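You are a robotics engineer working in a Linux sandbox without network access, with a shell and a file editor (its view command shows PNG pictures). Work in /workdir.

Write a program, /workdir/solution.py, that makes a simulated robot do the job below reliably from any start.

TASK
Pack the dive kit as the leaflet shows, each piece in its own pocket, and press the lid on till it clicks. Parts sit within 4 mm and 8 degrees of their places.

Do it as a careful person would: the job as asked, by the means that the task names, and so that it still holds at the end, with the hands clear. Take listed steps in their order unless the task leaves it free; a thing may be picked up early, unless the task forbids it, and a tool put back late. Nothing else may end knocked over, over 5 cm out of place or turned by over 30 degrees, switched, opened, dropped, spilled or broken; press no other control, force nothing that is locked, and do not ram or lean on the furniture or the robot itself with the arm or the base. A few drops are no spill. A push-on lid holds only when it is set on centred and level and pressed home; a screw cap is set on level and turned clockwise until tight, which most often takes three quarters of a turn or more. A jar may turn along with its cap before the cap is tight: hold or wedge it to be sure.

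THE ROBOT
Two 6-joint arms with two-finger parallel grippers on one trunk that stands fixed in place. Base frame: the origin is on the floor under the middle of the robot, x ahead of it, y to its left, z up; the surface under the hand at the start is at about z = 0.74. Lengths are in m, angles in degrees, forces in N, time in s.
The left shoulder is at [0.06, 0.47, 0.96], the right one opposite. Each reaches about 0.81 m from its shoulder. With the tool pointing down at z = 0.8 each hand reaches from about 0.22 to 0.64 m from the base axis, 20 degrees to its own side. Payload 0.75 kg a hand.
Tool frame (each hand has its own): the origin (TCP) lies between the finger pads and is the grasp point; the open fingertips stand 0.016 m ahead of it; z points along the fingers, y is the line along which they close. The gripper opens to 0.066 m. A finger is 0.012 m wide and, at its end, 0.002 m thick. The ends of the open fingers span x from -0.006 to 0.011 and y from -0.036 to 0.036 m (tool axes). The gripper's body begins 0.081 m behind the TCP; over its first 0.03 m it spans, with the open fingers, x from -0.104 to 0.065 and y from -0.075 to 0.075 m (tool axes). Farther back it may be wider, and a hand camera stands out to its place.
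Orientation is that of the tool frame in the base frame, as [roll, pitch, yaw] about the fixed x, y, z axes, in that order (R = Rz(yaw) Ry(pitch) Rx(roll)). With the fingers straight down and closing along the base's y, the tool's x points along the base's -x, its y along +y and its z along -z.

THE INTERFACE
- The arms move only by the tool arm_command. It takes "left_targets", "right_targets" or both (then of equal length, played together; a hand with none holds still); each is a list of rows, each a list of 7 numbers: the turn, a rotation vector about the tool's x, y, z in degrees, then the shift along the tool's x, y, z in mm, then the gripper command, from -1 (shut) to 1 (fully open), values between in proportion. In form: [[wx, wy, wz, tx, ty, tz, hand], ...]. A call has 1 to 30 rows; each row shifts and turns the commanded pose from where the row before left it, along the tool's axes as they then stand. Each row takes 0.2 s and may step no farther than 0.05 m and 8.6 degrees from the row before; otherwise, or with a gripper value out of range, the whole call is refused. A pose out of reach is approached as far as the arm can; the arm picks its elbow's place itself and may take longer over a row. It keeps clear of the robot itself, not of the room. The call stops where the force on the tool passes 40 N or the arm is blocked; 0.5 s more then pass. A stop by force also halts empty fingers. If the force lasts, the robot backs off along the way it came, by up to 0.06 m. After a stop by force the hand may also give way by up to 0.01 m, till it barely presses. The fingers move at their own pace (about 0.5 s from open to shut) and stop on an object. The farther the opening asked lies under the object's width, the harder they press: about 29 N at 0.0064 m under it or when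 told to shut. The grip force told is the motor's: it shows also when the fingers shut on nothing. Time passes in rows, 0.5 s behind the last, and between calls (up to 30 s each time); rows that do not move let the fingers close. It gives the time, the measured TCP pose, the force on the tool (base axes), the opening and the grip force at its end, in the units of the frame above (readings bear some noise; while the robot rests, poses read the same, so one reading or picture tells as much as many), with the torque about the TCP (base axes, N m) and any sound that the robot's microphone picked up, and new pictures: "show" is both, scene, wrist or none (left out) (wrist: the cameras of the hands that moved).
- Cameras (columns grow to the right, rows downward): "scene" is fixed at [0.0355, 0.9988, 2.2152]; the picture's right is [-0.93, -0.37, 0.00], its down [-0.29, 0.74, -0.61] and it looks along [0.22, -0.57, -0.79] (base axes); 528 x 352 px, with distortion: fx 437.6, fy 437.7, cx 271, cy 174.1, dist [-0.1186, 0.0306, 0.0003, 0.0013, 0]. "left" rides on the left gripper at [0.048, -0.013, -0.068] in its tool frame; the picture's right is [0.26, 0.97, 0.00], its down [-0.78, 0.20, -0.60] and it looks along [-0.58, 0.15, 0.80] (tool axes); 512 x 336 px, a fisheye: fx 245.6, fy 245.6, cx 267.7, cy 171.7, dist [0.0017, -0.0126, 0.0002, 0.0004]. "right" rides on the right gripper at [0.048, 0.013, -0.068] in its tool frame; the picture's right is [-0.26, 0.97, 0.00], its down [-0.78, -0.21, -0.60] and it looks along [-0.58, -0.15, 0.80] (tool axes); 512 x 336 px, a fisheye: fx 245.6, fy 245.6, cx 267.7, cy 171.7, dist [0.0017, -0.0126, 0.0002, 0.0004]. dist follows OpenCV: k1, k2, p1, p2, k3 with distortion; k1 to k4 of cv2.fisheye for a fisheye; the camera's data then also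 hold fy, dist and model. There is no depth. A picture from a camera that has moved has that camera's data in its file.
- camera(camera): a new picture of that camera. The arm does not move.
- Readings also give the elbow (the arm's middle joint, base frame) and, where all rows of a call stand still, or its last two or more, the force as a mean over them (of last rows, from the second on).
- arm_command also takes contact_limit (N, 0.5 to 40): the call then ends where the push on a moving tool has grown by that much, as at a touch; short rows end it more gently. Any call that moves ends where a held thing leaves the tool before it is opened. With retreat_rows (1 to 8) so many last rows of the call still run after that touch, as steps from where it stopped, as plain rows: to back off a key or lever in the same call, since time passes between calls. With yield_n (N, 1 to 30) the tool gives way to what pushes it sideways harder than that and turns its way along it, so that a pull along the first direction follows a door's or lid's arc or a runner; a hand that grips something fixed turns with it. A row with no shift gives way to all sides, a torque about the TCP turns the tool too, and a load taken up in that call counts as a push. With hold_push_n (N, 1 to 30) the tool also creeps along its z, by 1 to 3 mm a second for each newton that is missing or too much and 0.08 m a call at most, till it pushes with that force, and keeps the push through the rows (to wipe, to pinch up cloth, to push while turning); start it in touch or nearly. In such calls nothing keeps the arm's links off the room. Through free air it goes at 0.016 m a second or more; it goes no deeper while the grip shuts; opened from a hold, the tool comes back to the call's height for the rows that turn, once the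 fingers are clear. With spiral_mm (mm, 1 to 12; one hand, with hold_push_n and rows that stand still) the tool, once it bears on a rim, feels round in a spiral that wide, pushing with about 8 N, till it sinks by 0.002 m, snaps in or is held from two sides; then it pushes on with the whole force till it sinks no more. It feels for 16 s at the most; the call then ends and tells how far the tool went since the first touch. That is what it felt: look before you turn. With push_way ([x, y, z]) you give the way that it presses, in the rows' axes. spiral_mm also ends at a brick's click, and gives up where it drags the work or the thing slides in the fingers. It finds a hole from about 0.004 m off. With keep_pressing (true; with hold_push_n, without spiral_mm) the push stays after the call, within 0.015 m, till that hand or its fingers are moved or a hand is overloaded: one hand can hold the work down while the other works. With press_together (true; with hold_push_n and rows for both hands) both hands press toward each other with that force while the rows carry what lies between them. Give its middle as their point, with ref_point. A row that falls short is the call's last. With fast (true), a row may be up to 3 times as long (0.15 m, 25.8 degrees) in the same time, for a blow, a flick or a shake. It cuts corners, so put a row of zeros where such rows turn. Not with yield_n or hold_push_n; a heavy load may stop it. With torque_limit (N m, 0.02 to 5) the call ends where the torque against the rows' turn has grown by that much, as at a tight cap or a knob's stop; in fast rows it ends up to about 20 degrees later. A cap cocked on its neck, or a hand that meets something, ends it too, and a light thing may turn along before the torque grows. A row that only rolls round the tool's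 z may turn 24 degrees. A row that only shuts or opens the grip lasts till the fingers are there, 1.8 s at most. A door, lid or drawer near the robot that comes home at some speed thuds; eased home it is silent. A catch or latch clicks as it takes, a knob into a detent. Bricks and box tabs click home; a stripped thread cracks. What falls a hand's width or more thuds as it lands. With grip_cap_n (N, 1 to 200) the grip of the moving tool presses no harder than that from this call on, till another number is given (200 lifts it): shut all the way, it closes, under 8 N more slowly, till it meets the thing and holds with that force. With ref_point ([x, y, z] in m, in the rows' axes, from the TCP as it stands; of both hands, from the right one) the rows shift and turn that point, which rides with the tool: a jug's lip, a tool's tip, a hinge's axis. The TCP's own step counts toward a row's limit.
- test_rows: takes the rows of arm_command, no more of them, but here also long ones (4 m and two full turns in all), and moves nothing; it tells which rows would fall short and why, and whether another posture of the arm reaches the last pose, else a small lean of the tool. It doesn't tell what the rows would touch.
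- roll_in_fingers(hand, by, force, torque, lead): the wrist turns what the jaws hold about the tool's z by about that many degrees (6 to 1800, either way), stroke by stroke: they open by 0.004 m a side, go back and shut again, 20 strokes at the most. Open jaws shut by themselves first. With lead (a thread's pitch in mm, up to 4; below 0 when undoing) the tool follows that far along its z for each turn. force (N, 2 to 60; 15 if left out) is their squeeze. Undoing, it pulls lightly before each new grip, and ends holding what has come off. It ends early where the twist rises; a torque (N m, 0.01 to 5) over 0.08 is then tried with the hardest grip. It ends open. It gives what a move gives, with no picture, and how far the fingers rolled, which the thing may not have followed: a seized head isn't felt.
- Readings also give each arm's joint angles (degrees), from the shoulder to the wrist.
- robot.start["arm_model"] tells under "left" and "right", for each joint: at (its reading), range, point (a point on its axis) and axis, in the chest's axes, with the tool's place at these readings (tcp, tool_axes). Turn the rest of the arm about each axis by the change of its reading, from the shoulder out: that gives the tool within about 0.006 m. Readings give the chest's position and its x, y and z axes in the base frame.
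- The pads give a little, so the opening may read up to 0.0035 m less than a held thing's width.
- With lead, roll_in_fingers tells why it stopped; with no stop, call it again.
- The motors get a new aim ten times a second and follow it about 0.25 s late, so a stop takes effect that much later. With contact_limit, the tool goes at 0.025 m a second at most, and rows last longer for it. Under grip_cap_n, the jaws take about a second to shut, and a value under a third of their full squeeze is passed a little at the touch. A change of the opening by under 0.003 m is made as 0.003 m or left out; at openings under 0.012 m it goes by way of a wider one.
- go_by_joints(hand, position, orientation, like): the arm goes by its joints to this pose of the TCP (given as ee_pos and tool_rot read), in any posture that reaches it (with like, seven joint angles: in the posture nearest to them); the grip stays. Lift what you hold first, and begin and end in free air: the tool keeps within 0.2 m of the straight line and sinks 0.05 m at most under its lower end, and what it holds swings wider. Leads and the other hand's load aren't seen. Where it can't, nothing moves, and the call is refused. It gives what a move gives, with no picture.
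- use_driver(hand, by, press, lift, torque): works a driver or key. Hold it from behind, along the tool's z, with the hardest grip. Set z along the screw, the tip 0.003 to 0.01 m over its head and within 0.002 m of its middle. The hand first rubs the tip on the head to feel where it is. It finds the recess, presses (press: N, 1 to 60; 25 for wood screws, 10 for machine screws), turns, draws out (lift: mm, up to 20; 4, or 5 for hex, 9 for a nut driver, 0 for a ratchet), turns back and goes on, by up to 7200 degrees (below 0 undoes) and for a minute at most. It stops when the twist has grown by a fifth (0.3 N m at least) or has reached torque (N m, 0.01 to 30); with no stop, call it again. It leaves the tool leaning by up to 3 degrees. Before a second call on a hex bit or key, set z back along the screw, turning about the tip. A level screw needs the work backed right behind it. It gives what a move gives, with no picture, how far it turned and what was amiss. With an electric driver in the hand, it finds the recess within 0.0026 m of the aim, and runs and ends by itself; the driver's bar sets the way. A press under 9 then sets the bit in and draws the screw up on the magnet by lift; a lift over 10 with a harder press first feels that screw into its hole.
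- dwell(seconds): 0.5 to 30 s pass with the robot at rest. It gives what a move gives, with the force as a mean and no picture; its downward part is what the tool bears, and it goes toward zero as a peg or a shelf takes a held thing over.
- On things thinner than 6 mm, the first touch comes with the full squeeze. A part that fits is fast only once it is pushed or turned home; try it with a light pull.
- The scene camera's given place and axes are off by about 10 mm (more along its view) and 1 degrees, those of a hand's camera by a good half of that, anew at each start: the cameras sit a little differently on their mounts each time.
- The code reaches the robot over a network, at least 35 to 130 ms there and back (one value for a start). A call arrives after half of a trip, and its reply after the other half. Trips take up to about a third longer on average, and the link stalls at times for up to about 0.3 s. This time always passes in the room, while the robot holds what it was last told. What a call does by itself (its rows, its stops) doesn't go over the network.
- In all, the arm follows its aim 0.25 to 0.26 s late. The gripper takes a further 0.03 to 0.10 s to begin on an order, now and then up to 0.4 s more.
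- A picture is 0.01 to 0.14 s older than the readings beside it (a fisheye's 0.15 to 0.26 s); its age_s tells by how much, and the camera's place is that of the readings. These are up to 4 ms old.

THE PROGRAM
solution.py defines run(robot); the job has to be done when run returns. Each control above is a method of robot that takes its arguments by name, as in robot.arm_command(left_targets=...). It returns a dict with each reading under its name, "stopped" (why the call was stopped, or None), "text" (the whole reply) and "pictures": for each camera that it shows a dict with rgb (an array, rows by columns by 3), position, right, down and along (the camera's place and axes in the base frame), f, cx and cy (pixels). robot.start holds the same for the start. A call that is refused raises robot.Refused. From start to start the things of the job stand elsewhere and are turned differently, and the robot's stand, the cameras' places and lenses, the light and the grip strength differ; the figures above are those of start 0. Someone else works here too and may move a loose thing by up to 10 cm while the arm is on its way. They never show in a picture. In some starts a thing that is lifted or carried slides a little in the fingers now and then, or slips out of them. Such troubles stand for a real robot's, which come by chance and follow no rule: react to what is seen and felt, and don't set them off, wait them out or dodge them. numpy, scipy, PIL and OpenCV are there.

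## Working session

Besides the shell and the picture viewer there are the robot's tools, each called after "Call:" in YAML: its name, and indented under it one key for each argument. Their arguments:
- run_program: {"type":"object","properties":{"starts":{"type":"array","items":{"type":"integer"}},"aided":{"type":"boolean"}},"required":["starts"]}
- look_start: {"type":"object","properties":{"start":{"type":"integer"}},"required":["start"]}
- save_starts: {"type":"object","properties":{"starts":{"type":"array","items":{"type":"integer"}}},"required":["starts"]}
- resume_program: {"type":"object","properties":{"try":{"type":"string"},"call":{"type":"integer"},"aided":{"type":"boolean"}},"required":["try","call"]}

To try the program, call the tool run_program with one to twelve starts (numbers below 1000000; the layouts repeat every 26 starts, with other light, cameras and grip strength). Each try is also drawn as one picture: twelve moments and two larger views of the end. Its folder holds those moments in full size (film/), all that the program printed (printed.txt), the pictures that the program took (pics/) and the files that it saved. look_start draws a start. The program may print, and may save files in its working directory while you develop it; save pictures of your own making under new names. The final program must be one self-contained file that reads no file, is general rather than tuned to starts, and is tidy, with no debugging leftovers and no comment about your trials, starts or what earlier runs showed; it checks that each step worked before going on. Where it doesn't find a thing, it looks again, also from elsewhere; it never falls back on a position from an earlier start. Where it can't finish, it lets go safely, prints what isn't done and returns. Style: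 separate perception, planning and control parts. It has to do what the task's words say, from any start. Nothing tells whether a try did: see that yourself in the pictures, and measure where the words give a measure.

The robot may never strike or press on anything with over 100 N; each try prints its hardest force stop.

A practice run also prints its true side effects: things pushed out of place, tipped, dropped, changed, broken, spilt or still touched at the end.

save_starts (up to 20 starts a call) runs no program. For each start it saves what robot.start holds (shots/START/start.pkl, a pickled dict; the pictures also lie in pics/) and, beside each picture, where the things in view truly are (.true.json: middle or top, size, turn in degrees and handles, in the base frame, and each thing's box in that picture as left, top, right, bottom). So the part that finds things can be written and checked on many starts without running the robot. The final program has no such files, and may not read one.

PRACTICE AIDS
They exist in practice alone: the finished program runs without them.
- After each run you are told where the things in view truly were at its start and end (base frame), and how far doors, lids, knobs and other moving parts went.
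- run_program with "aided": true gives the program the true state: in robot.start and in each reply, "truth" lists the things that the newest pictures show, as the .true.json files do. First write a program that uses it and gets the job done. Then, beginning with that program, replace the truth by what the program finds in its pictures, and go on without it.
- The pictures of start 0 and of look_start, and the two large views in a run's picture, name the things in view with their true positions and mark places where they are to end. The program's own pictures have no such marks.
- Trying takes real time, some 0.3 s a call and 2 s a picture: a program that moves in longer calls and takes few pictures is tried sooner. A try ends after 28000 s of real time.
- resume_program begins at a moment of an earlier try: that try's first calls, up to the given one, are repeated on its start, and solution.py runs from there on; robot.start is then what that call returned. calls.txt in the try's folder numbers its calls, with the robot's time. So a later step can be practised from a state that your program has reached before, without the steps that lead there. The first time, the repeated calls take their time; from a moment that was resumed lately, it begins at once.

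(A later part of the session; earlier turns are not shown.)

Call:
run_program:
  starts: [0]
  aided: true

```text
start 0: the program ran to its end; ended at 32 s after 20 calls; force stops 0; side effects: none; picture: runs/004_start0/film.png
truly, at the start (base frame, m): silver housing middle [0.61, -0.19, 0.768], turned -85.0 degrees; kit camera middle [0.65, -0.32, 0.763], turned 18.0 degrees; twin charger middle [0.64, -0.449, 0.762], turned 1.0 degrees; yellow float middle [0.389, -0.279, 0.762], turned -156.0 degrees; green dive light middle [0.315, -0.2, 0.76], turned -167.0 degrees; blue buckle middle [0.337, -0.359, 0.761], turned -178.0 degrees; blue buckle middle [0.553, -0.474, 0.758], turned 36.0 degrees; red filter middle [0.5, -0.21, 0.774], turned 0.0 degrees; purple filter middle [0.5, -0.24, 0.774], turned 0.0 degrees; orange filter middle [0.5, -0.18, 0.774], turned 0.0 degrees; white battery middle [0.583, -0.376, 0.765], turned -4.0 degrees; white battery middle [0.5, -0.315, 0.769], turned 0.0 degrees; white battery middle [0.5, -0.345, 0.769], turned 0.0 degrees; black knob screw middle [0.411, -0.587, 0.762], turned 22.0 degrees; black knob screw middle [0.482, -0.464, 0.761], turned 173.0 degrees; clear case lid middle [0.475, 0.325, 0.779], turned 1.0 degrees
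truly, at the end (base frame, m): silver housing middle [0.61, -0.19, 0.768], turned -85.0 degrees; kit camera middle [0.65, -0.32, 0.763], turned 18.0 degrees; yellow float middle [0.389, -0.279, 0.762], turned -156.0 degrees; green dive light middle [0.315, -0.2, 0.76], turned -167.0 degrees; blue buckle middle [0.337, -0.359, 0.761], turned -178.0 degrees; red filter middle [0.5, -0.21, 0.774], turned 0.0 degrees; purple filter middle [0.5, -0.24, 0.774], turned 0.0 degrees; orange filter middle [0.5, -0.18, 0.774], turned 0.0 degrees; white battery middle [0.583, -0.376, 0.765], turned -4.0 degrees; white battery middle [0.5, -0.315, 0.769], turned 0.0 degrees; white battery middle [0.5, -0.345, 0.769], turned 0.0 degrees; black knob screw middle [0.411, -0.587, 0.762], turned 22.0 degrees; black knob screw middle [0.482, -0.464, 0.761], turned 173.0 degrees; clear case lid middle [0.475, 0.325, 0.779], turned 1.0 degrees; dive kit leaflet middle [0.844, -0.055, 0.873], turned -98.0 degrees; orange kit case middle [0.51, 0.03, 0.768], turned -90.0 degrees
g [-0.2  0.4  0.7] F [-19.1, 12.9, -1.7] q [32.9, 53.7, 0.0, 36.7, -6.7, 50.5, 11.1] t 6.0 None
left cmd [0.62 0.12 0.97] err mm [  4.9  -0.1 -19.2] deg [0.2 1.2 0.2] F [19.5, -13.0, 1.9] q [33.1, 45.2, 0.0, 47.1, -5.4, 54.3, 10.2] t 7.1 None
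left cmd [0.45 0.1  0.9 ] err mm [3.  1.  5.1] deg [-0.5 -0.6 -0.2] F [-17.7, 14.5, -2.3] q [39.7, 53.0, 0.0, 35.9, 9.7, 101.8, 40.5] t 9.3 None
left cmd [0.42 0.06 0.86] err mm [  0.1   1.6 -13.7] deg [1.1 1.4 0.4] F [16.4, -17.7, -1.4] q [47.3, 50.8, 0.0, 50.5, 3.5, 84.4, 37.2] t 10.5 None
left cmd [0.5  0.1  0.84] err mm [ -3.6  -0.4 -17.5] deg [0.8 1.7 0.5] F [16.4, -13.9, -4.2] q [40.8, 47.5, 0.0, 61.7, -1.5, 62.9, 11.8] t 11.9 None
left cmd [0.42 0.33 0.9 ] err mm [-0.2 -4.3 -6.7] deg [-0.4  0.8 -0.5] F [11.3, -5.2, -3.9] q [21.5, 13.4, 0.0, 105.5, 0.8, 61.7, 20.6] t 14.3 None
right cmd [ 0.45 -0.25  0.9 ] err mm [ 0.8 -2.   7.8] deg [-0.  -0.3 -0.3] F [-1.2, -0.9, 4.3] q [29.2, 21.9, 0.0, 89.3, -0.2, 68.6, 29.5] t 16.2 None
right cmd [ 0.55 -0.22  0.85] err mm [-4.  -1.4  2.9] deg [-0.2  0.6 -0.2] F [-13.4, -5.7, 0.7] q [27.5, 38.6, 0.0, 72.4, -1.5, 59.8, 8.3] t 17.6 None
right cmd [ 0.6  -0.33  0.84] err mm [-0.7  1.3  4.3] deg [ 0.2 -0.1  0.1] F [-16.8, -4.4, 1.0] q [14.9, 41.1, 0.0, 69.7, -0.8, 59.2, 5.1] t 19.2 None
right cmd [ 0.55 -0.45  0.83] err mm [  0.4   4.4 -14.6] deg [ 0.3  1.1 -0. ] F [14.8, 1.5, -4.7] q [2.7, 38.1, 0.0, 80.7, 0.3, 62.4, 2.5] t 20.8 None
right cmd [ 0.44 -0.46  0.83] err mm [-0.1  1.  -7.5] deg [ 0.3  1.1 -0.1] F [12.6, 0.9, -3.3] q [1.5, 20.1, 0.0, 111.4, 0.4, 49.6, 1.3] t 22.2 None
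right cmd [ 0.35 -0.3   0.85] err mm [-2.5 -4.9 -7.3] deg [-0.5  0.8 -0. ] F [-0.6, -0.5, -6.6] q [27.2, 15.4, 0.0, 115.1, 5.2, 59.5, 24.2] t 24.3 None
right cmd [ 0.35 -0.25  0.92] err mm [-2.6 -2.7 -9.6] deg [-1.1  1.2 -0.7] F [-0.5, -1.2, -7.0] q [37.2, 7.9, 0.0, 109.7, -0.1, 64.1, 17.9] t 25.7 None
right cmd [ 0.45 -0.05  0.87] err mm [ 4.  -3.4  1.6] deg [-0.3 -0.5 -0.5] F [-15.4, -17.3, -1.7] q [46.8, 52.4, 0.0, 42.4, -0.6, 85.1, 17.3] t 27.9 None
right cmd [ 0.52 -0.05  0.84] err mm [4.7 0.6 6.7] deg [-0.2 -0.5 -0.2] F [-0.2, 1.2, 3.6] q [42.5, 54.4, 0.0, 44.6, -1.3, 66.0, 3.1] t 29.1 None
right cmd [ 0.62 -0.05  0.95] err mm [ -4.   -0.3 -31.3] deg [-2.3  2.1  0.4] F [13.1, 10.6, -2.3] q [38.7, 54.1, 0.0, 37.8, -7.2, 51.8, 10.4] t 30.7 None
right cmd [ 0.68 -0.1   0.92] err mm [ -0.6  -0.1 -12.7] deg [-0.9  1.1  0.1] F [15.1, 10.1, 0.7] q [32.4, 53.7, 0.0, 45.9, -10.6, 32.5, 13.5] t 31.9 None
```

```bash
cd /workdir; ls runs/004_start0 runs/004_start0/*/; head -40 runs/004_start0/printed.txt | cut -c1-400; head -8 runs/004_start0/calls.txt | cut -c1-200
```

```text
runs/004_start0:
calls.txt
film
film.png
log.pkl
pics
printed.txt
solution.py

runs/004_start0/film/:
00_0s.png
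01_6s.png
02_6s.png
03_12s.png
04_12s.png
05_18s.png
06_18s.png
07_24s.png
08_24s.png
09_28s.png
10_28s.png
11_32s.png

runs/004_start0/pics/:
000_left.json
000_left.png
000_right.json
000_right.png
000_scene.json
000_scene.png
001_left.json
001_left.png
002_left.json
002_left.png
003_left.json
003_left.png
004_left.json
004_left.png
006_left.json
006_left.png
007_left.json
007_left.png
008_left.json
008_left.png
009_left.json
009_left.png
011_left.json
011_left.png
012_right.json
012_right.png
013_right.json
013_right.png
015_right.json
015_right.png
016_right.json
016_right.png
017_right.json
017_right.png
018_right.json
018_right.png
021_right.json
021_right.png
021_scene.json
021_scene.png
022_right.json
022_right.png
023_right.json
023_right.png
024_right.json
024_right.png
/workdir/runs/004_start0 ['.link', 'solution.py', 'printed.txt', 'pics']
left cmd [0.4  0.15 0.97] err mm [ 2.1 -1.6 -8.7] deg [0.9 1.1 0.2] F [12.3, -11.6, 1.9] q [43.2, 24.4, 0.0, 74.7, 0.1, 82.3, 43.3] t 1.4 None
clock: 1.4
left_ee_pos: [0.4021, 0.1484, 0.9613]
left_tool_rot: [179.1, -1.1, -179.8]
left_contact_force: [12.3, -11.6, 1.9]
left_wrist_torque: [0.17, 0.12, 0.01]
left_gripper_width: 0.066
left_grip_force: 0.0
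left_joint angles: [43.2, 24.4, 0.0, 74.7, 0.1, 82.3, 43.3]
left_elbow: [0.1901, 0.348, 1.2081]
right_ee_pos: [0.4371, -0.3309, 1.0304]
right_tool_rot: [180.0, -0.6, 180.0]
right_contact_force: [0.8, -0.1, 0.1]
right_wrist_torque: [-0.01, -0.1, 0.02]
right_gripper_width: 0.066
right_grip_force: 0.0
right_joint angles: [20.1, 8.7, 0.0, 84.6, 0.2, 87.2, 20.0]
right_elbow: [0.158, -0.4341, 1.2479]
left joints allow a turn about the tool's z of: [210.0, -130.0]
chest position: [-0.0002, 0.0, 0.9601]
chest axes: [[1.0, 0.0, 0.0], [0.0, 1.0, 0.0], [0.0, 0.0, 1.0]]
dict_keys(['stopped', 'text', 'clock', 'left_ee_pos', 'left_tool_rot', 'left_contact_force', 'left_wrist_torque', 'left_gripper_width', 'left_grip_force', 'left_joint angles', 'left_elbow', 'right_ee_pos', 'right_tool_rot', 'right_contact_force', 'right_wrist_torque', 'right_gripper_width', 'right_grip_force', 'right_joint angles', 'right_elbow', "left joints allow a turn about the tool's z of", '
left cmd [0.55 0.18 0.95] err mm [-4.1 -1.3  4.3] deg [-0.6  0.7 -0.1] F [-12.6, 9.1, -1.3] q [35.6, 30.0, 0.0, 70.2, -15.4, 60.2, 41.0] t 3.2 None
left cmd [0.66 0.16 0.93] err mm [-2.7 -1.8  4.2] deg [-0.7  0.7 -0.2] F [-20.7, 13.3, -3.9] q [32.5, 53.0, 0.0, 35.8, -19.2, 62.4, 37.1] t 4.6 None
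left cmd [0.66 0.1  0.93] err mm [-0.1  2.7  3.9] deg [-0.2  0.4  0.7] F [-19.1, 12.9, -1.7] q [32.9, 53.7, 0.0, 36.7, -6.7, 50.5, 11.1] t 6.0 None
left cmd [0.62 0.12 0.97] err mm [  4.9  -0.1 -19.2] deg [0.2 1.2 0.2] F [19.5, -13.0, 1.9] q [33.1, 45.2, 0.0, 47.1, -5.4, 54.3, 10.2] t 7.1 None
left cmd [0.45 0.1  0.9 ] err mm [3.  1.  5.1] deg [-0.5 -0.6 -0.2] F [-17.7, 14.5, -2.3] q [39.7, 53.0, 0.0, 35.9, 9.7, 101.8, 40.5] t 9.3 None
left cmd [0.42 0.06 0.86] err mm [  0.1   1.6 -13.7] deg [1.1 1.4 0.4] F [16.4, -17.7, -1.4] q [47.3, 50.8, 0.0, 50.5, 3.5, 84.4, 37.2] t 10.5 None
left cmd [0.5  0.1  0.84] err mm [ -3.6  -0.4 -17.5] deg [0.8 1.7 0.5] F [16.4, -13.9, -4.2] q [40.8, 47.5, 0.0, 61.7, -1.5, 62.9, 11.8] t 11.9 None
left cmd [0.42 0.33 0.9 ] err mm [-0.2 -4.3 -6.7] deg [-0.4  0.8 -0.5] F [11.3, -5.2, -3.9] q [21.5, 13.4, 0.0, 105.5, 0.8, 61.7, 20.6] t 14.3 None
right cmd [ 0.45 -0.25  0.9 ] err mm [ 0.8 -2.   7.8] deg [-0.  -0.3 -0.3] F [-1.2, -0.9, 4.3] q [29.2, 21.9, 0.0, 89.3, -0.2, 68.6, 29.5] t 16.2 None
right cmd [ 0.55 -0.22  0.85] err mm [-4.  -1.4  2.9] deg [-0.2  0.6 -0.2] F [-13.4, -5.7, 0.7] q [27.5, 38.6, 0.0, 72.4, -1.5, 59.8, 8.3] t 17.6 None
right cmd [ 0.6  -0.33  0.84] err mm [-0.7  1.3  4.3] deg [ 0.2 -0.1  0.1] F [-16.8, -4.4, 1.0] q [14.9, 41.1, 0.0, 69.7, -0.8, 59.2, 5.1] t 19.2 None
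right cmd [ 0.55 -0.45  0.83] err mm [  0.4   4.4 -14.6] deg [ 0.3  1.1 -0. ] F [14.8, 1.5, -4.7] q [2.7, 38.1, 0.0, 80.7, 0.3, 62.4, 2.5] t 20.8 None
right cmd [ 0.44 -0.46  0.83] err mm [-0.1  1.  -7.5] deg [ 0.3  1.1 -0.1] F [12.6, 0.9, -3.3] q [1.5, 20.1, 0.0, 111.4, 0.4, 49.6, 1.3] t 22.2 None
right cmd [ 0.35 -0.3   0.85] err mm [-2.5 -4.9 -7.3] deg [-0.5  0.8 -0. ] F [-0.6, -0.5, -6.6] q [27.2, 15.4, 0.0, 115.1, 5.2, 59.5, 24.2] t 24.3 None
right cmd [ 0.35 -0.25  0.92] err mm [-2.6 -2.7 -9.6] deg [-1.1  1.2 -0.7] F [-0.5, -1.2, -7.0] q [37.2, 7.9, 0.0, 109.7, -0.1, 64.1, 17.9] t 25.7 None
right cmd [ 0.45 -0.05  0.87] err mm [ 4.  -3.4  1.6] deg [-0.3 -0.5 -0.5] F [-15.4, -17.3, -1.7] q [46.8, 52.4, 0.0, 42.4, -0.6, 85.1, 17.3] t 27.9 None
right cmd [ 0.52 -0.05  0.84] err mm [4.7 0.6 6.7] deg [-0.2 -0.5 -0.2] F [-0.2, 1.2, 3.6] q [42.5, 54.4, 0.0, 44.6, -1.3, 66.0, 3.1] t 29.1 None
1 1.4 s arm_command
2 3.2 s arm_command
3 4.6 s arm_command
4 6.0 s arm_command
5 7.1 s arm_command
6 9.3 s arm_command
7 10.5 s arm_command
8 11.9 s arm_command
```

View /workdir/runs/004_start0/film.png

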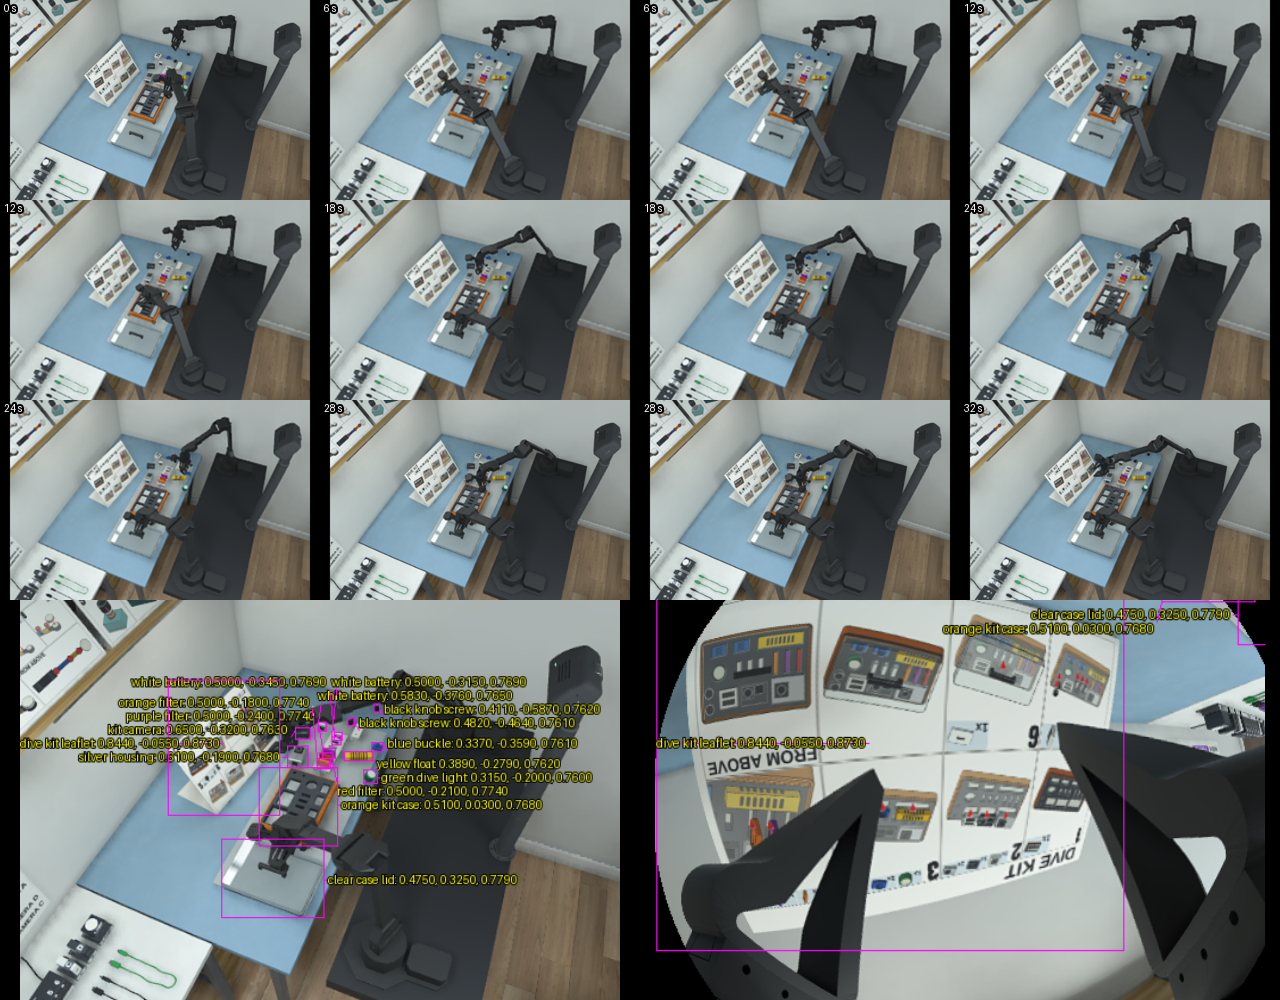

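```bash
cd /workdir; cat > dev/mont.py <<'EOF'
import sys, cv2, numpy as np
def mont(files, out, cols=2, scale=1.5, rot=False):
    ims=[]
    for f in files:
        i=cv2.imread(f) if isinstance(f,str) else f
        if rot: i=i[::-1,::-1].copy()
        i=cv2.resize(i,None,fx=scale,fy=scale,interpolation=cv2.INTER_CUBIC)
        if isinstance(f,str): cv2.putText(i,f.split('/')[-1][:-4],(5,18),0,0.6,(0,255,255),2)
        ims.append(i)
    H=max(i.shape[0] for i in ims); W=max(i.shape[1] for i in ims)
    ims=[np.pad(i,((0,H-i.shape[0]),(0,W-i.shape[1]),(0,0))) for i in ims]
    while len(ims)%cols: ims.append(np.zeros_like(ims[0]))
    cv2.imwrite(out,np.vstack([np.hstack(ims[r:r+cols]) for r in range(0,len(ims),cols)]))
if __name__=='__main__':
    mont(sys.argv[5:],sys.argv[1],int(sys.argv[2]),float(sys.argv[3]),int(sys.argv[4]))
EOF
P=runs/004_start0/pics; python3 dev/mont.py view/a.png 2 1.7 1 $P/004_left.png $P/006_left.png $P/023_right.png $P/024_right.png;  python3 dev/mont.py view/b.png 2 1.7 1 $P/007_left.png $P/008_left.png $P/009_left.png $P/011_left.png $P/021_right.png $P/022_right.png; python3 dev/mont.py view/c.png 2 1.7 1 $P/012_right.png $P/013_right.png $P/015_right.png $P/016_right.png $P/017_right.png $P/018_right.png
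```

```text
(no output)
```

View /workdir/view/a.png

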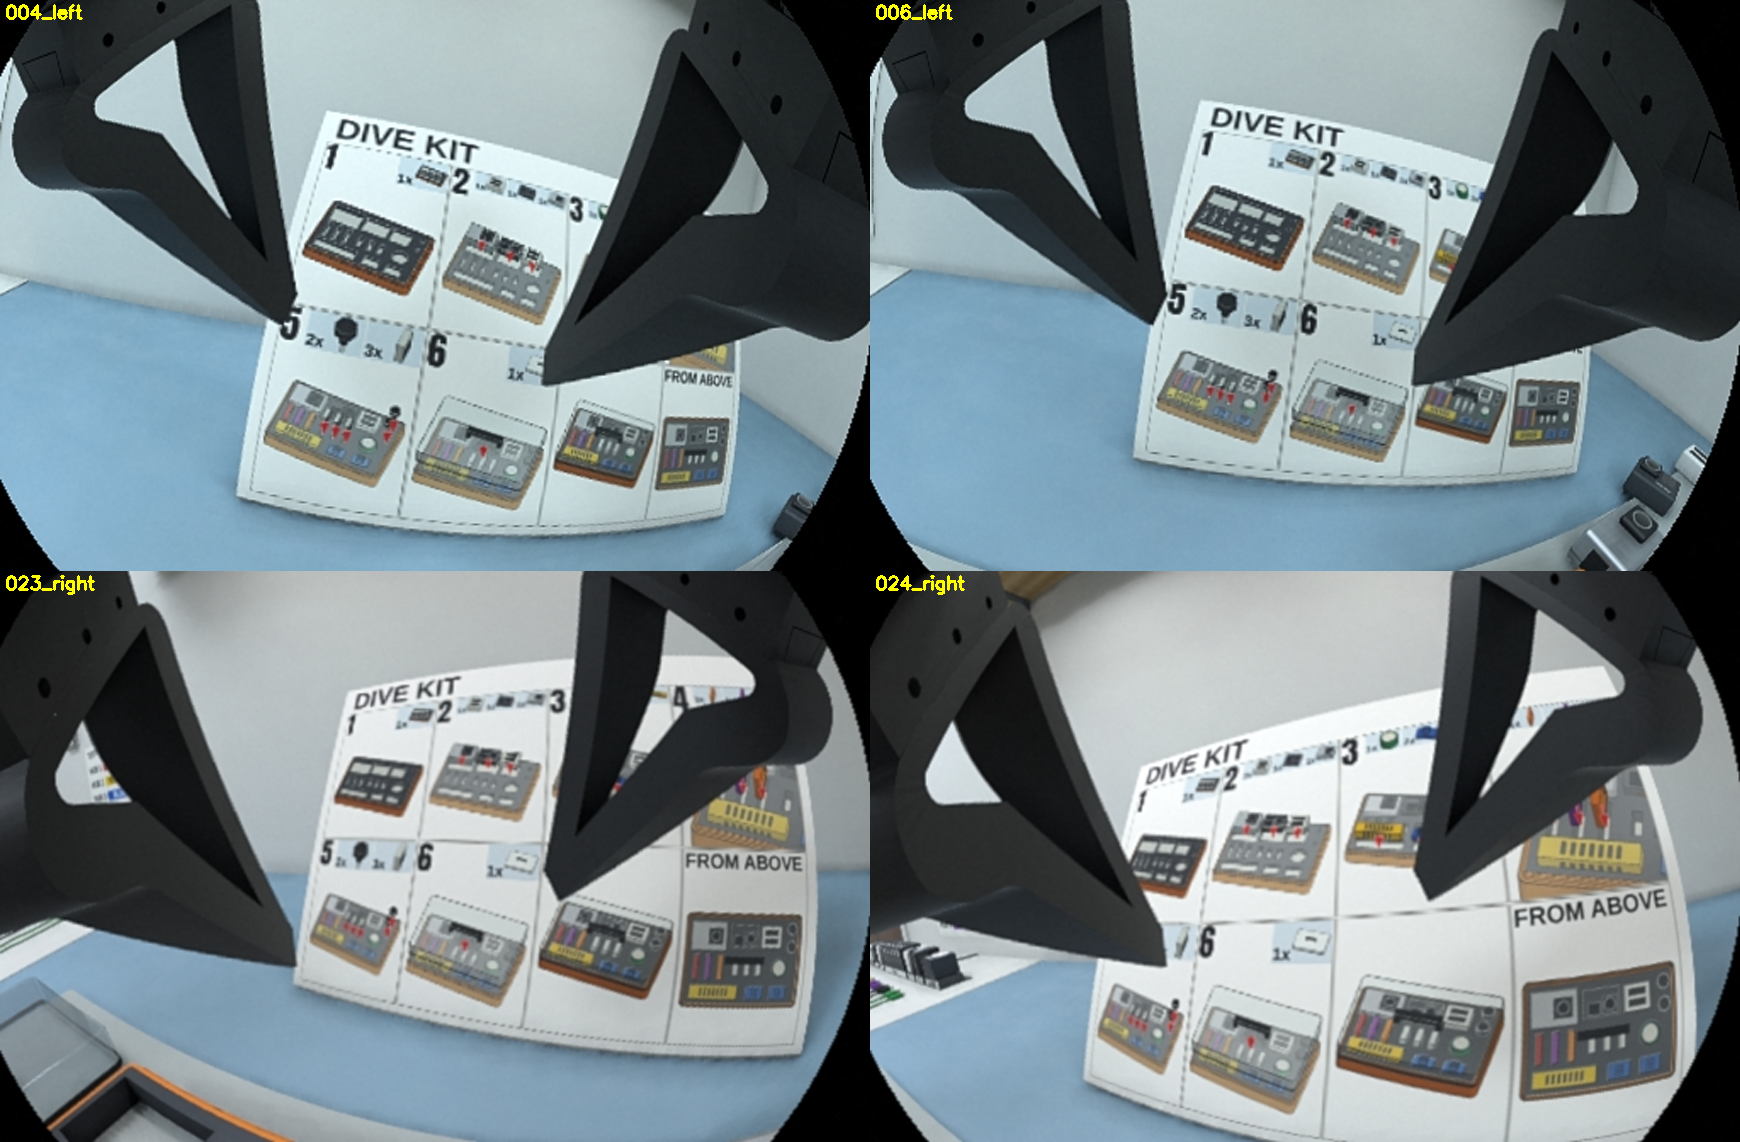

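View /workdir/view/b.png

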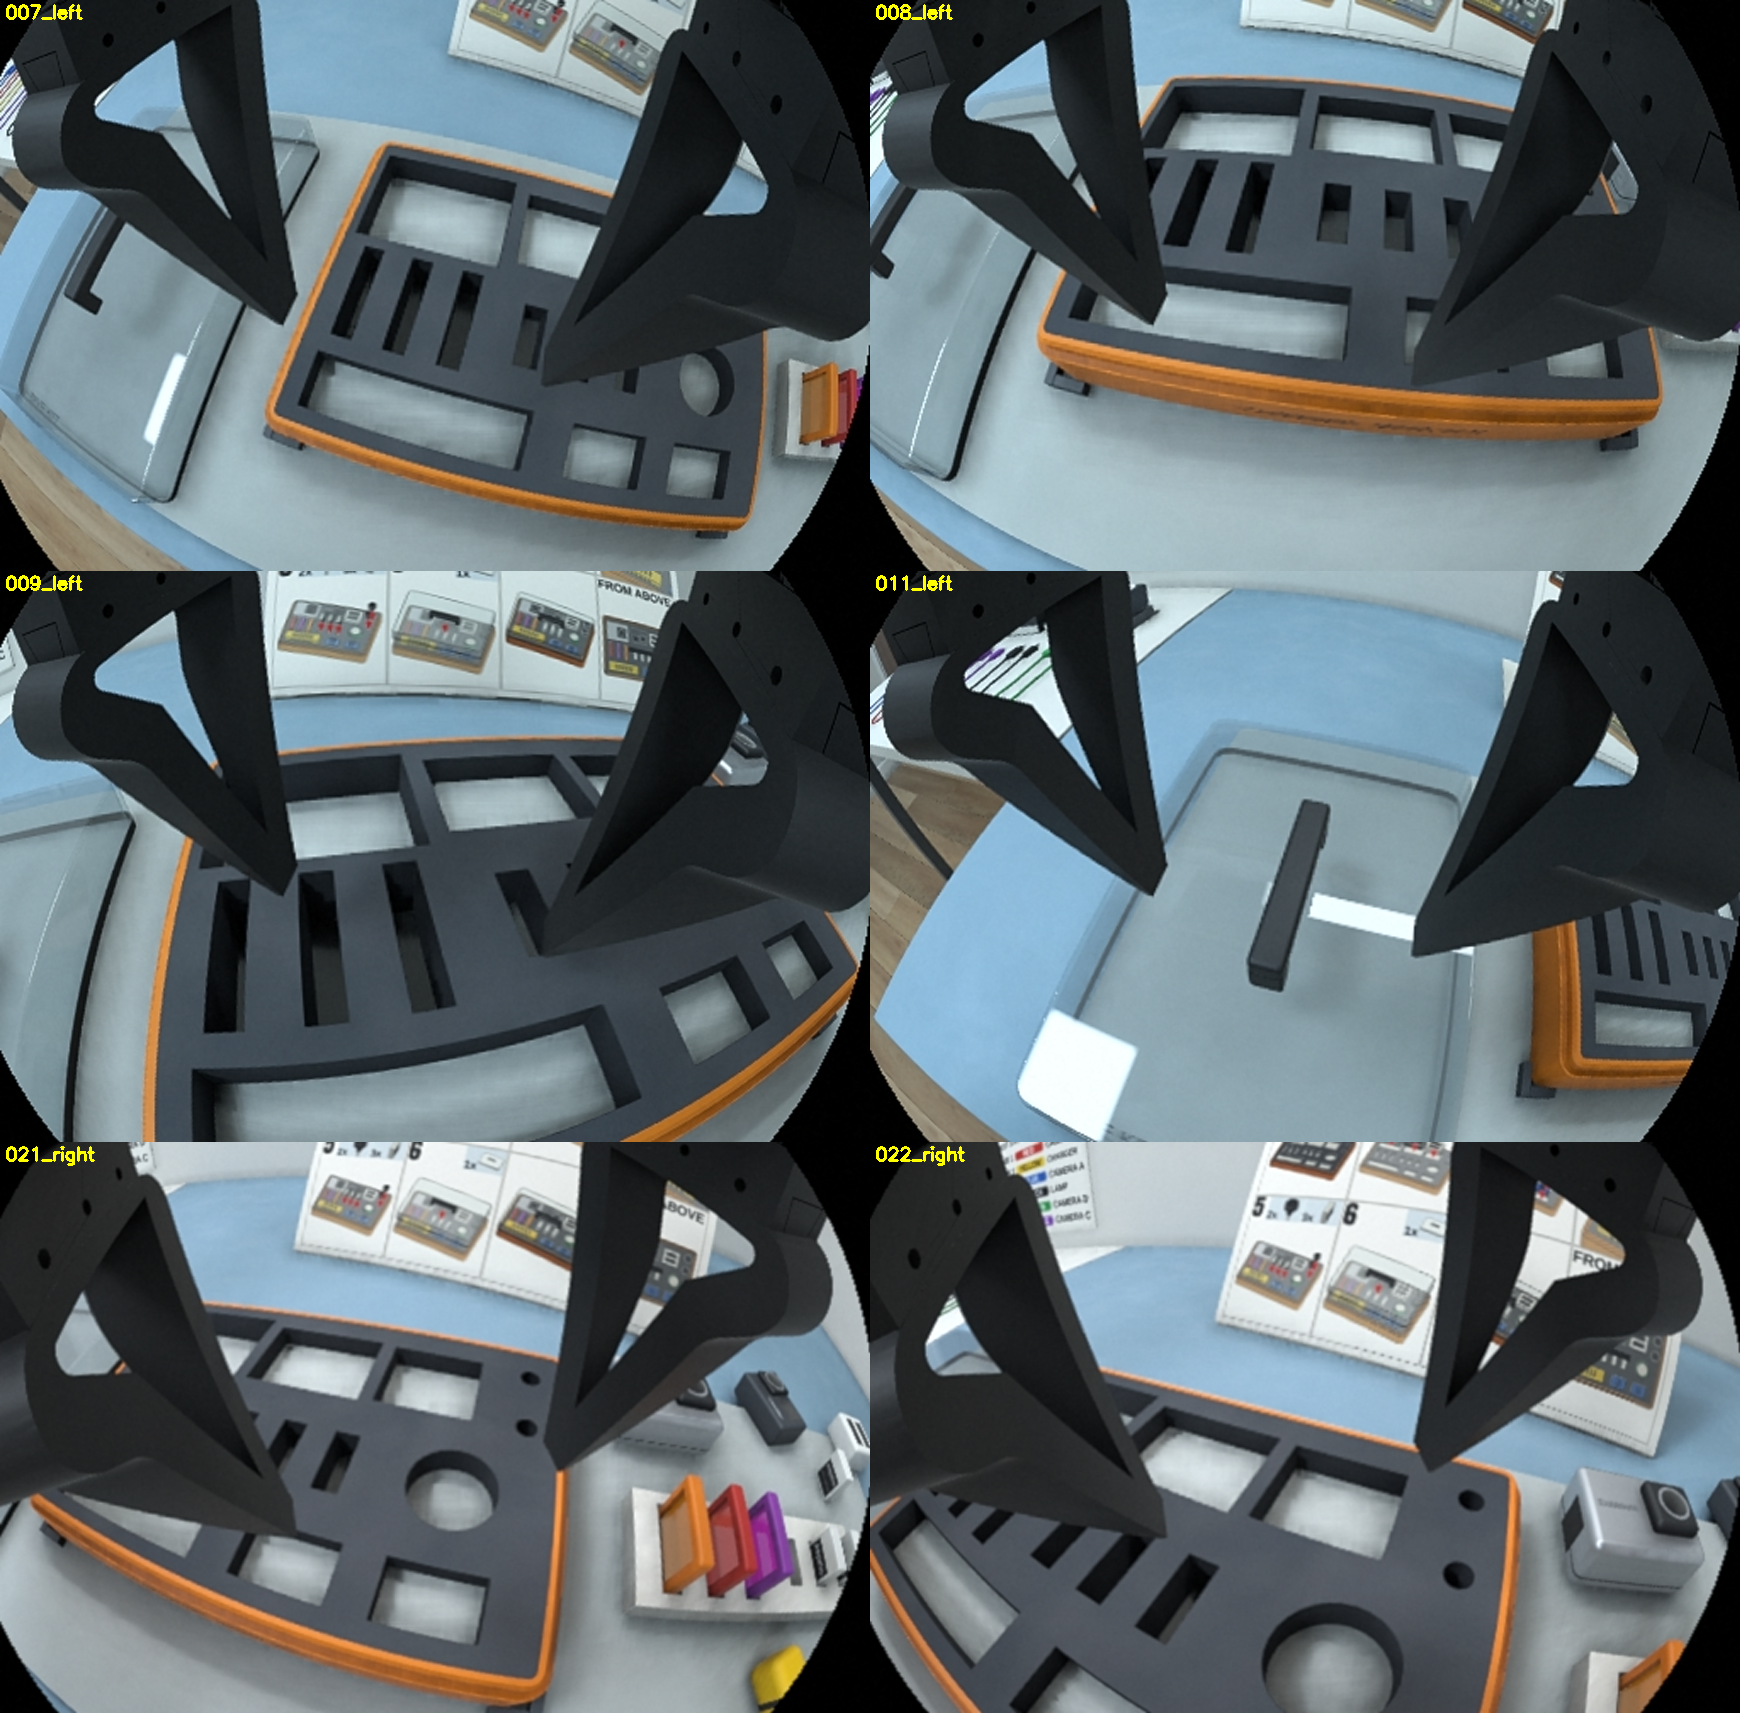

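View /workdir/view/c.png

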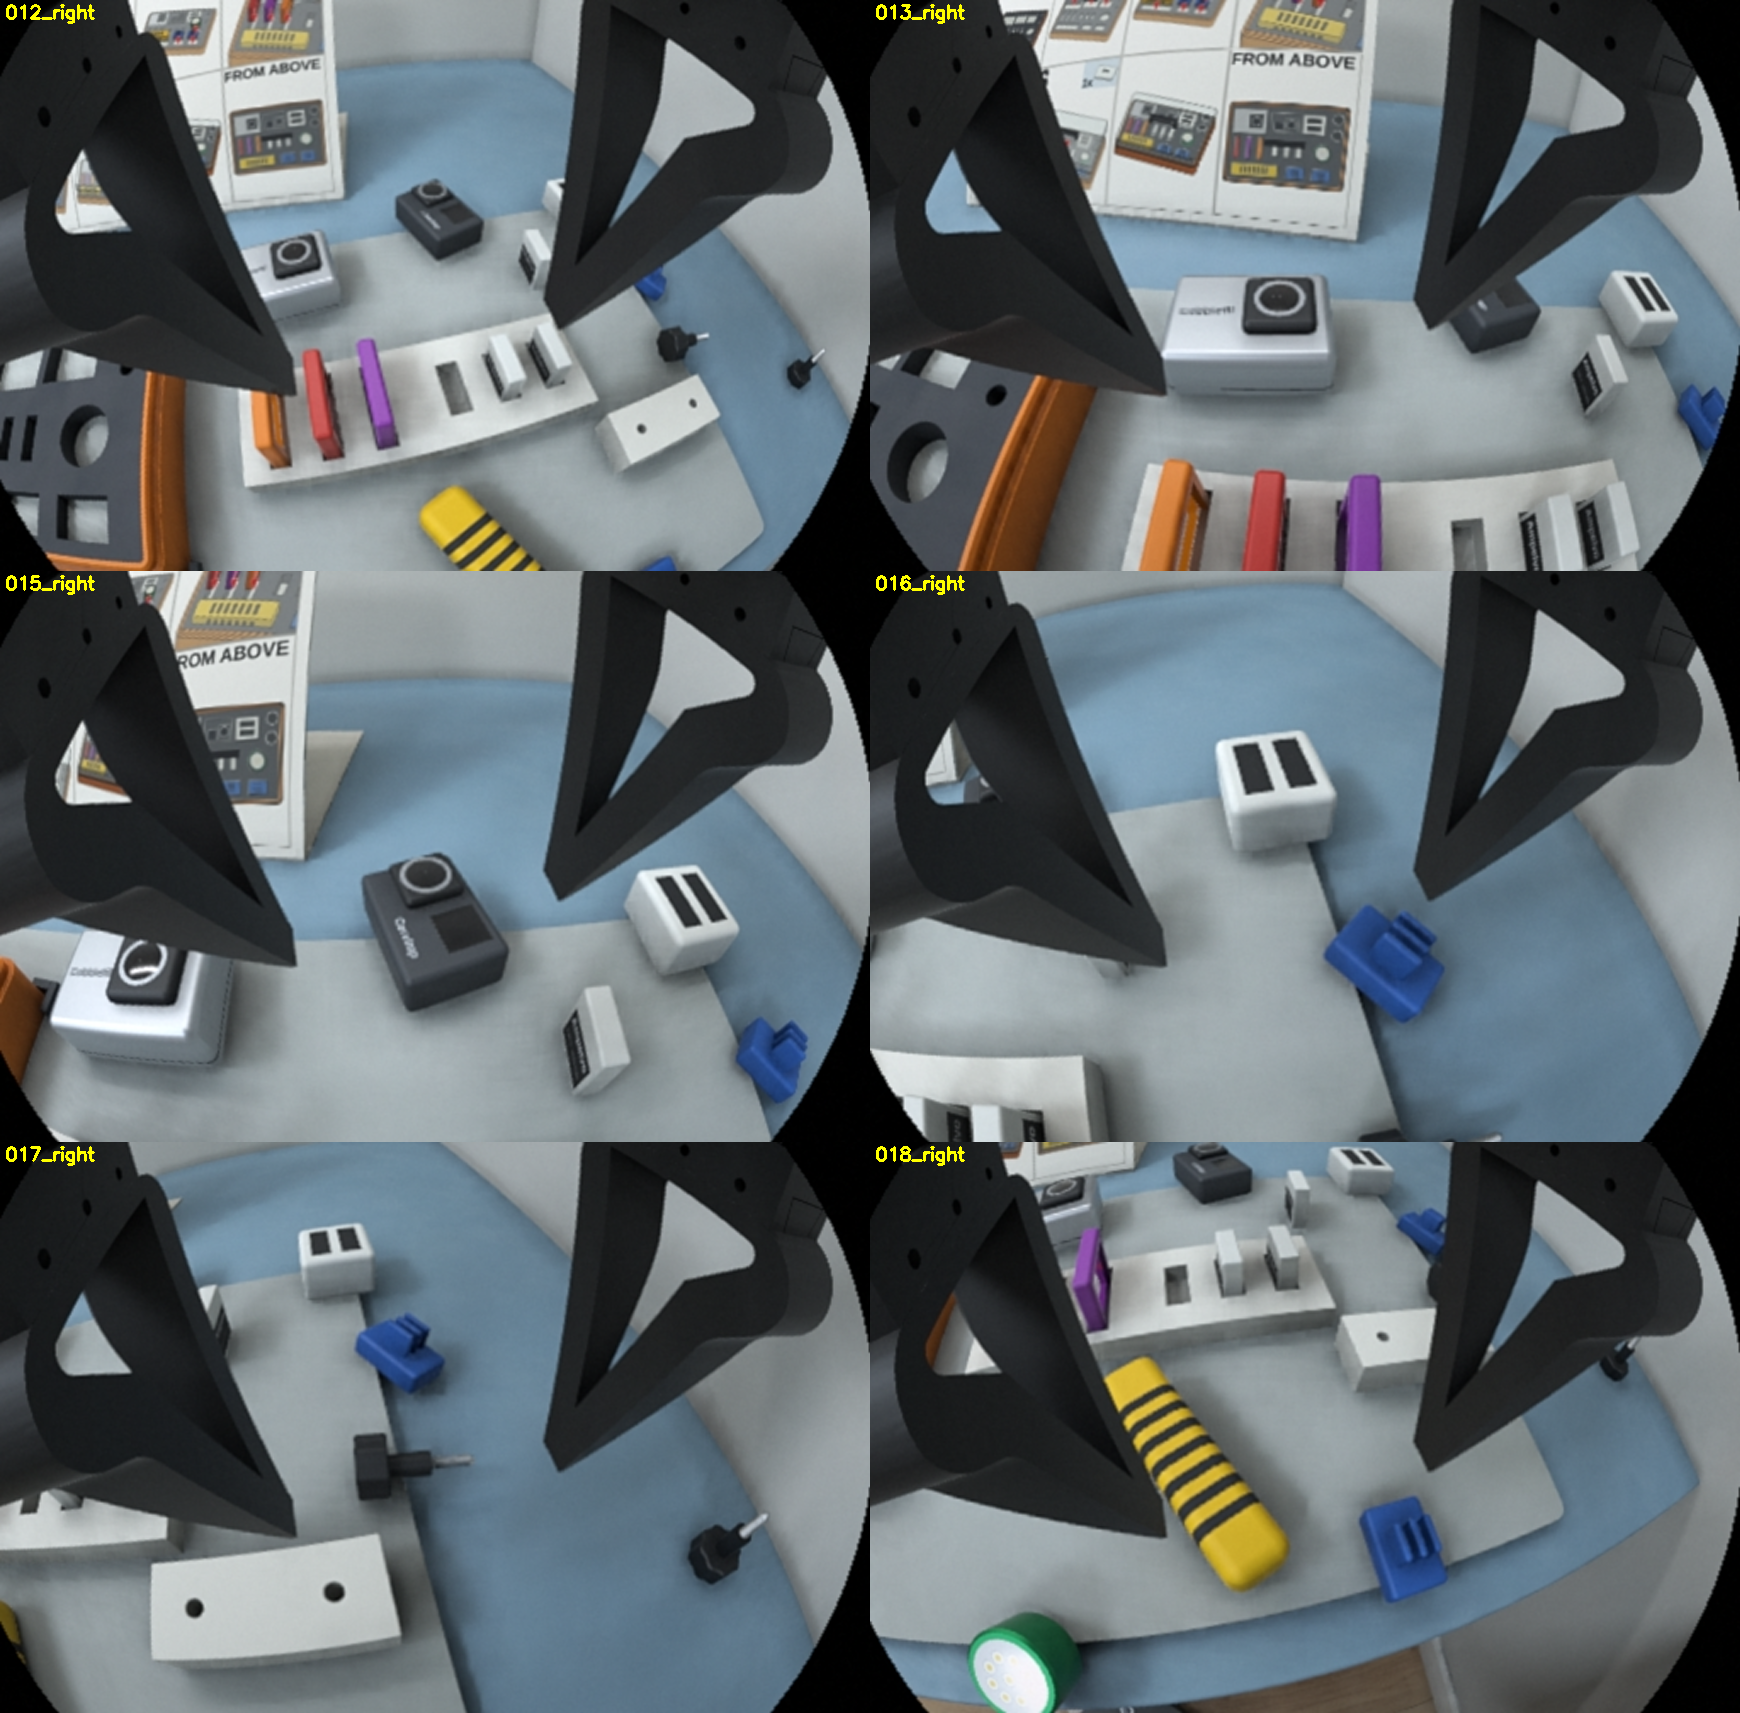

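```bash
cd /workdir; cat > dev/cam.py <<'EOF'
import numpy as np, cv2
class Cam:
    def __init__(s, d):
        s.rgb=d['rgb']; s.p=np.array(d['position'],float)
        R=np.array([d['right'],d['down'],d['along']],float).T
        u,_,vt=np.linalg.svd(R); s.R=u@vt
        s.f=d['f']; s.fy=d.get('fy',d['f']); s.cx=d['cx']; s.cy=d['cy']; s.dist=np.array(d['dist']); s.fish=d['model']=='fisheye'
    def proj_c(s,X):
        if s.fish:
            r=np.hypot(X[...,0],X[...,1])+1e-12; th=np.arctan2(r,X[...,2]); t2=th*th; k=s.dist
            td=th*(1+t2*(k[0]+t2*(k[1]+t2*(k[2]+t2*k[3]))))
            return np.stack([s.cx+s.f*td*X[...,0]/r, s.cy+s.fy*td*X[...,1]/r],-1)
        x=X[...,0]/X[...,2]; y=X[...,1]/X[...,2]; r2=x*x+y*y; k1,k2,p1,p2,k3=s.dist
        g=1+r2*(k1+r2*(k2+r2*k3))
        return np.stack([s.cx+s.f*(x*g+2*p1*x*y+p2*(r2+2*x*x)), s.cy+s.fy*(y*g+p1*(r2+2*y*y)+2*p2*x*y)],-1)
    def proj(s,P): return s.proj_c((np.asarray(P,float)-s.p)@s.R)
    def ray_c(s,uv):
        uv=np.asarray(uv,float); x=(uv[...,0]-s.cx)/s.f; y=(uv[...,1]-s.cy)/s.fy
        if s.fish:
            td=np.hypot(x,y)+1e-12; th=td.copy(); k=s.dist
            for _ in range(8):
                t2=th*th; th=td/(1+t2*(k[0]+t2*(k[1]+t2*(k[2]+t2*k[3]))))
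            return np.stack([np.sin(th)*x/td,np.sin(th)*y/td,np.cos(th)],-1)
        p=cv2.undistortPoints(uv.reshape(-1,1,2),np.array([[s.f,0,s.cx],[0,s.fy,s.cy],[0,0,1]]),s.dist).reshape(uv.shape)
        v=np.concatenate([p,np.ones(p.shape[:-1]+(1,))],-1); return v/np.linalg.norm(v,axis=-1,keepdims=True)
    def ray(s,uv): return s.ray_c(uv)@s.R.T
    def onz(s,uv,z):
        d=s.ray(uv); return s.p+d*((z-s.p[2])/d[...,2])[...,None]
    def rect(s,O,ex,ey,w,h):
        """image whose pixel (c,r) is O+c*ex+r*ey"""
        c,r=np.meshgrid(np.arange(w),np.arange(h))
        uv=s.proj(np.array(O)+c[...,None]*np.array(ex)+r[...,None]*np.array(ey)).astype(np.float32)
        return cv2.remap(s.rgb,uv[...,0],uv[...,1],cv2.INTER_CUBIC)
EOF
cat > dev/t1.py <<'EOF'
import sys; sys.path.insert(0,'dev')
from cam import *; from mont import mont; import pickle
log=pickle.load(open('runs/004_start0/log.pkl','rb'))
seen=set()
for l in log:
    for t in l[2].get('truth',[]) if isinstance(l[2].get('truth'),list) else []:
        if t['name'] not in seen: seen.add(t['name']); print(t)
print(type(log[1][2]['truth']))
ims=[]
for i in [0,1,6,7,8,17]:
    r=log[i][2]; h='left' if i<10 else 'right'
    c=Cam(r['pictures'][h]); k=0.0005
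    im=c.rect([0.51+0.13,0.03+0.18,0.788],[0,-k,0],[-k,0,0],720,520)[...,::-1].copy()
    cv2.rectangle(im,(80,70),(640,450),(0,255,0),1)
    ims.append(im)
mont(ims,'view/a.png',2,1)
ims=[]
for s in range(26):
    st=pickle.load(open(f'shots/{s}/start.pkl','rb'))
    im=st['pictures']['scene']['rgb']; hsv=cv2.cvtColor(im,cv2.COLOR_RGB2HSV)
    c=Cam(st['pictures']['scene'])
    import json
    tr={t['name']:t for t in json.load(open(f'shots/{s}/pics/000_scene.true.json'))['things']}
    o=np.array(tr['red filter']['centre'])-[0.5,-0.21,0.774]
    uv=c.proj(np.array([0.85,-0.08,0.87])+o).astype(int)
    im=np.pad(im,((100,100),(100,100),(0,0)))
    ims.append(im[uv[1]+100-65:uv[1]+100+65,uv[0]+100-65:uv[0]+100+65,::-1].copy())
mont(ims,'view/b.png',7,2)
EOF
python3 dev/t1.py
```

```text
{'name': 'silver housing', 'centre': [0.61, -0.19, 0.768], 'size': [0.08, 0.058, 0.04], 'yaw': -85.0, 'tilt': 0, 'foot_top_z': [0.748, 0.788]}
{'name': 'kit camera', 'centre': [0.65, -0.32, 0.763], 'size': [0.066, 0.046, 0.031], 'yaw': 18.0, 'tilt': 0, 'foot_top_z': [0.748, 0.779]}
{'name': 'twin charger', 'centre': [0.64, -0.449, 0.762], 'size': [0.05, 0.044, 0.028], 'yaw': 1.0, 'tilt': 0, 'foot_top_z': [0.748, 0.776]}
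{'name': 'yellow float', 'centre': [0.389, -0.279, 0.762], 'size': [0.11, 0.028, 0.028], 'yaw': -156.0, 'tilt': 0, 'foot_top_z': [0.748, 0.776]}
{'name': 'green dive light', 'centre': [0.315, -0.2, 0.76], 'size': [0.04, 0.04, 0.03], 'yaw': -167.0, 'tilt': 20, 'foot_top_z': [0.738, 0.783]}
{'name': 'blue buckle', 'centre': [0.337, -0.359, 0.761], 'size': [0.04, 0.026, 0.026], 'yaw': -178.0, 'tilt': 0, 'foot_top_z': [0.748, 0.774]}
{'name': 'red filter', 'centre': [0.5, -0.21, 0.774], 'size': [0.052, 0.01, 0.044], 'yaw': 0.0, 'tilt': 0, 'foot_top_z': [0.752, 0.796]}
{'name': 'purple filter', 'centre': [0.5, -0.24, 0.774], 'size': [0.052, 0.01, 0.044], 'yaw': 0.0, 'tilt': 0, 'foot_top_z': [0.752, 0.796]}
{'name': 'orange filter', 'centre': [0.5, -0.18, 0.774], 'size': [0.052, 0.01, 0.044], 'yaw': 0.0, 'tilt': 0, 'foot_top_z': [0.752, 0.796]}
{'name': 'white battery', 'centre': [0.583, -0.376, 0.765], 'size': [0.032, 0.011, 0.034], 'yaw': -4.0, 'tilt': 0, 'foot_top_z': [0.748, 0.782]}
{'name': 'black knob screw', 'centre': [0.411, -0.587, 0.762], 'size': [0.025, 0.025, 0.045], 'yaw': 22.0, 'tilt': 180, 'foot_top_z': [0.74, 0.785]}
{'name': 'clear case lid', 'centre': [0.475, 0.325, 0.779], 'size': [0.286, 0.196, 0.062], 'yaw': 1.0, 'tilt': 0, 'foot_top_z': [0.748, 0.81]}
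{'name': 'knob holder', 'centre': [0.436, -0.405, 0.759], 'size': [0.08, 0.034, 0.022], 'yaw': -90.0, 'tilt': 0, 'foot_top_z': [0.748, 0.77]}
{'name': 'slotted holder', 'centre': [0.5, -0.263, 0.756], 'size': [0.21, 0.07, 0.016], 'yaw': -90.0, 'tilt': 0, 'foot_top_z': [0.748, 0.764]}
{'name': 'orange kit case', 'centre': [0.51, 0.03, 0.768], 'size': [0.286, 0.196, 0.04], 'yaw': -90.0, 'tilt': 0, 'foot_top_z': [0.748, 0.788]}
{'name': 'dive kit board', 'centre': [0.49, -0.02, 0.747], 'size': [0.88, 0.33, 0.015], 'yaw': -90.0, 'tilt': 0, 'foot_top_z': [0.74, 0.755]}
{'name': 'dive kit leaflet', 'centre': [0.844, -0.055, 0.873], 'size': [0.42, 0.193, 0.265], 'yaw': -98.0, 'tilt': 0, 'foot_top_z': [0.74, 1.005]}
<class 'list'>
```

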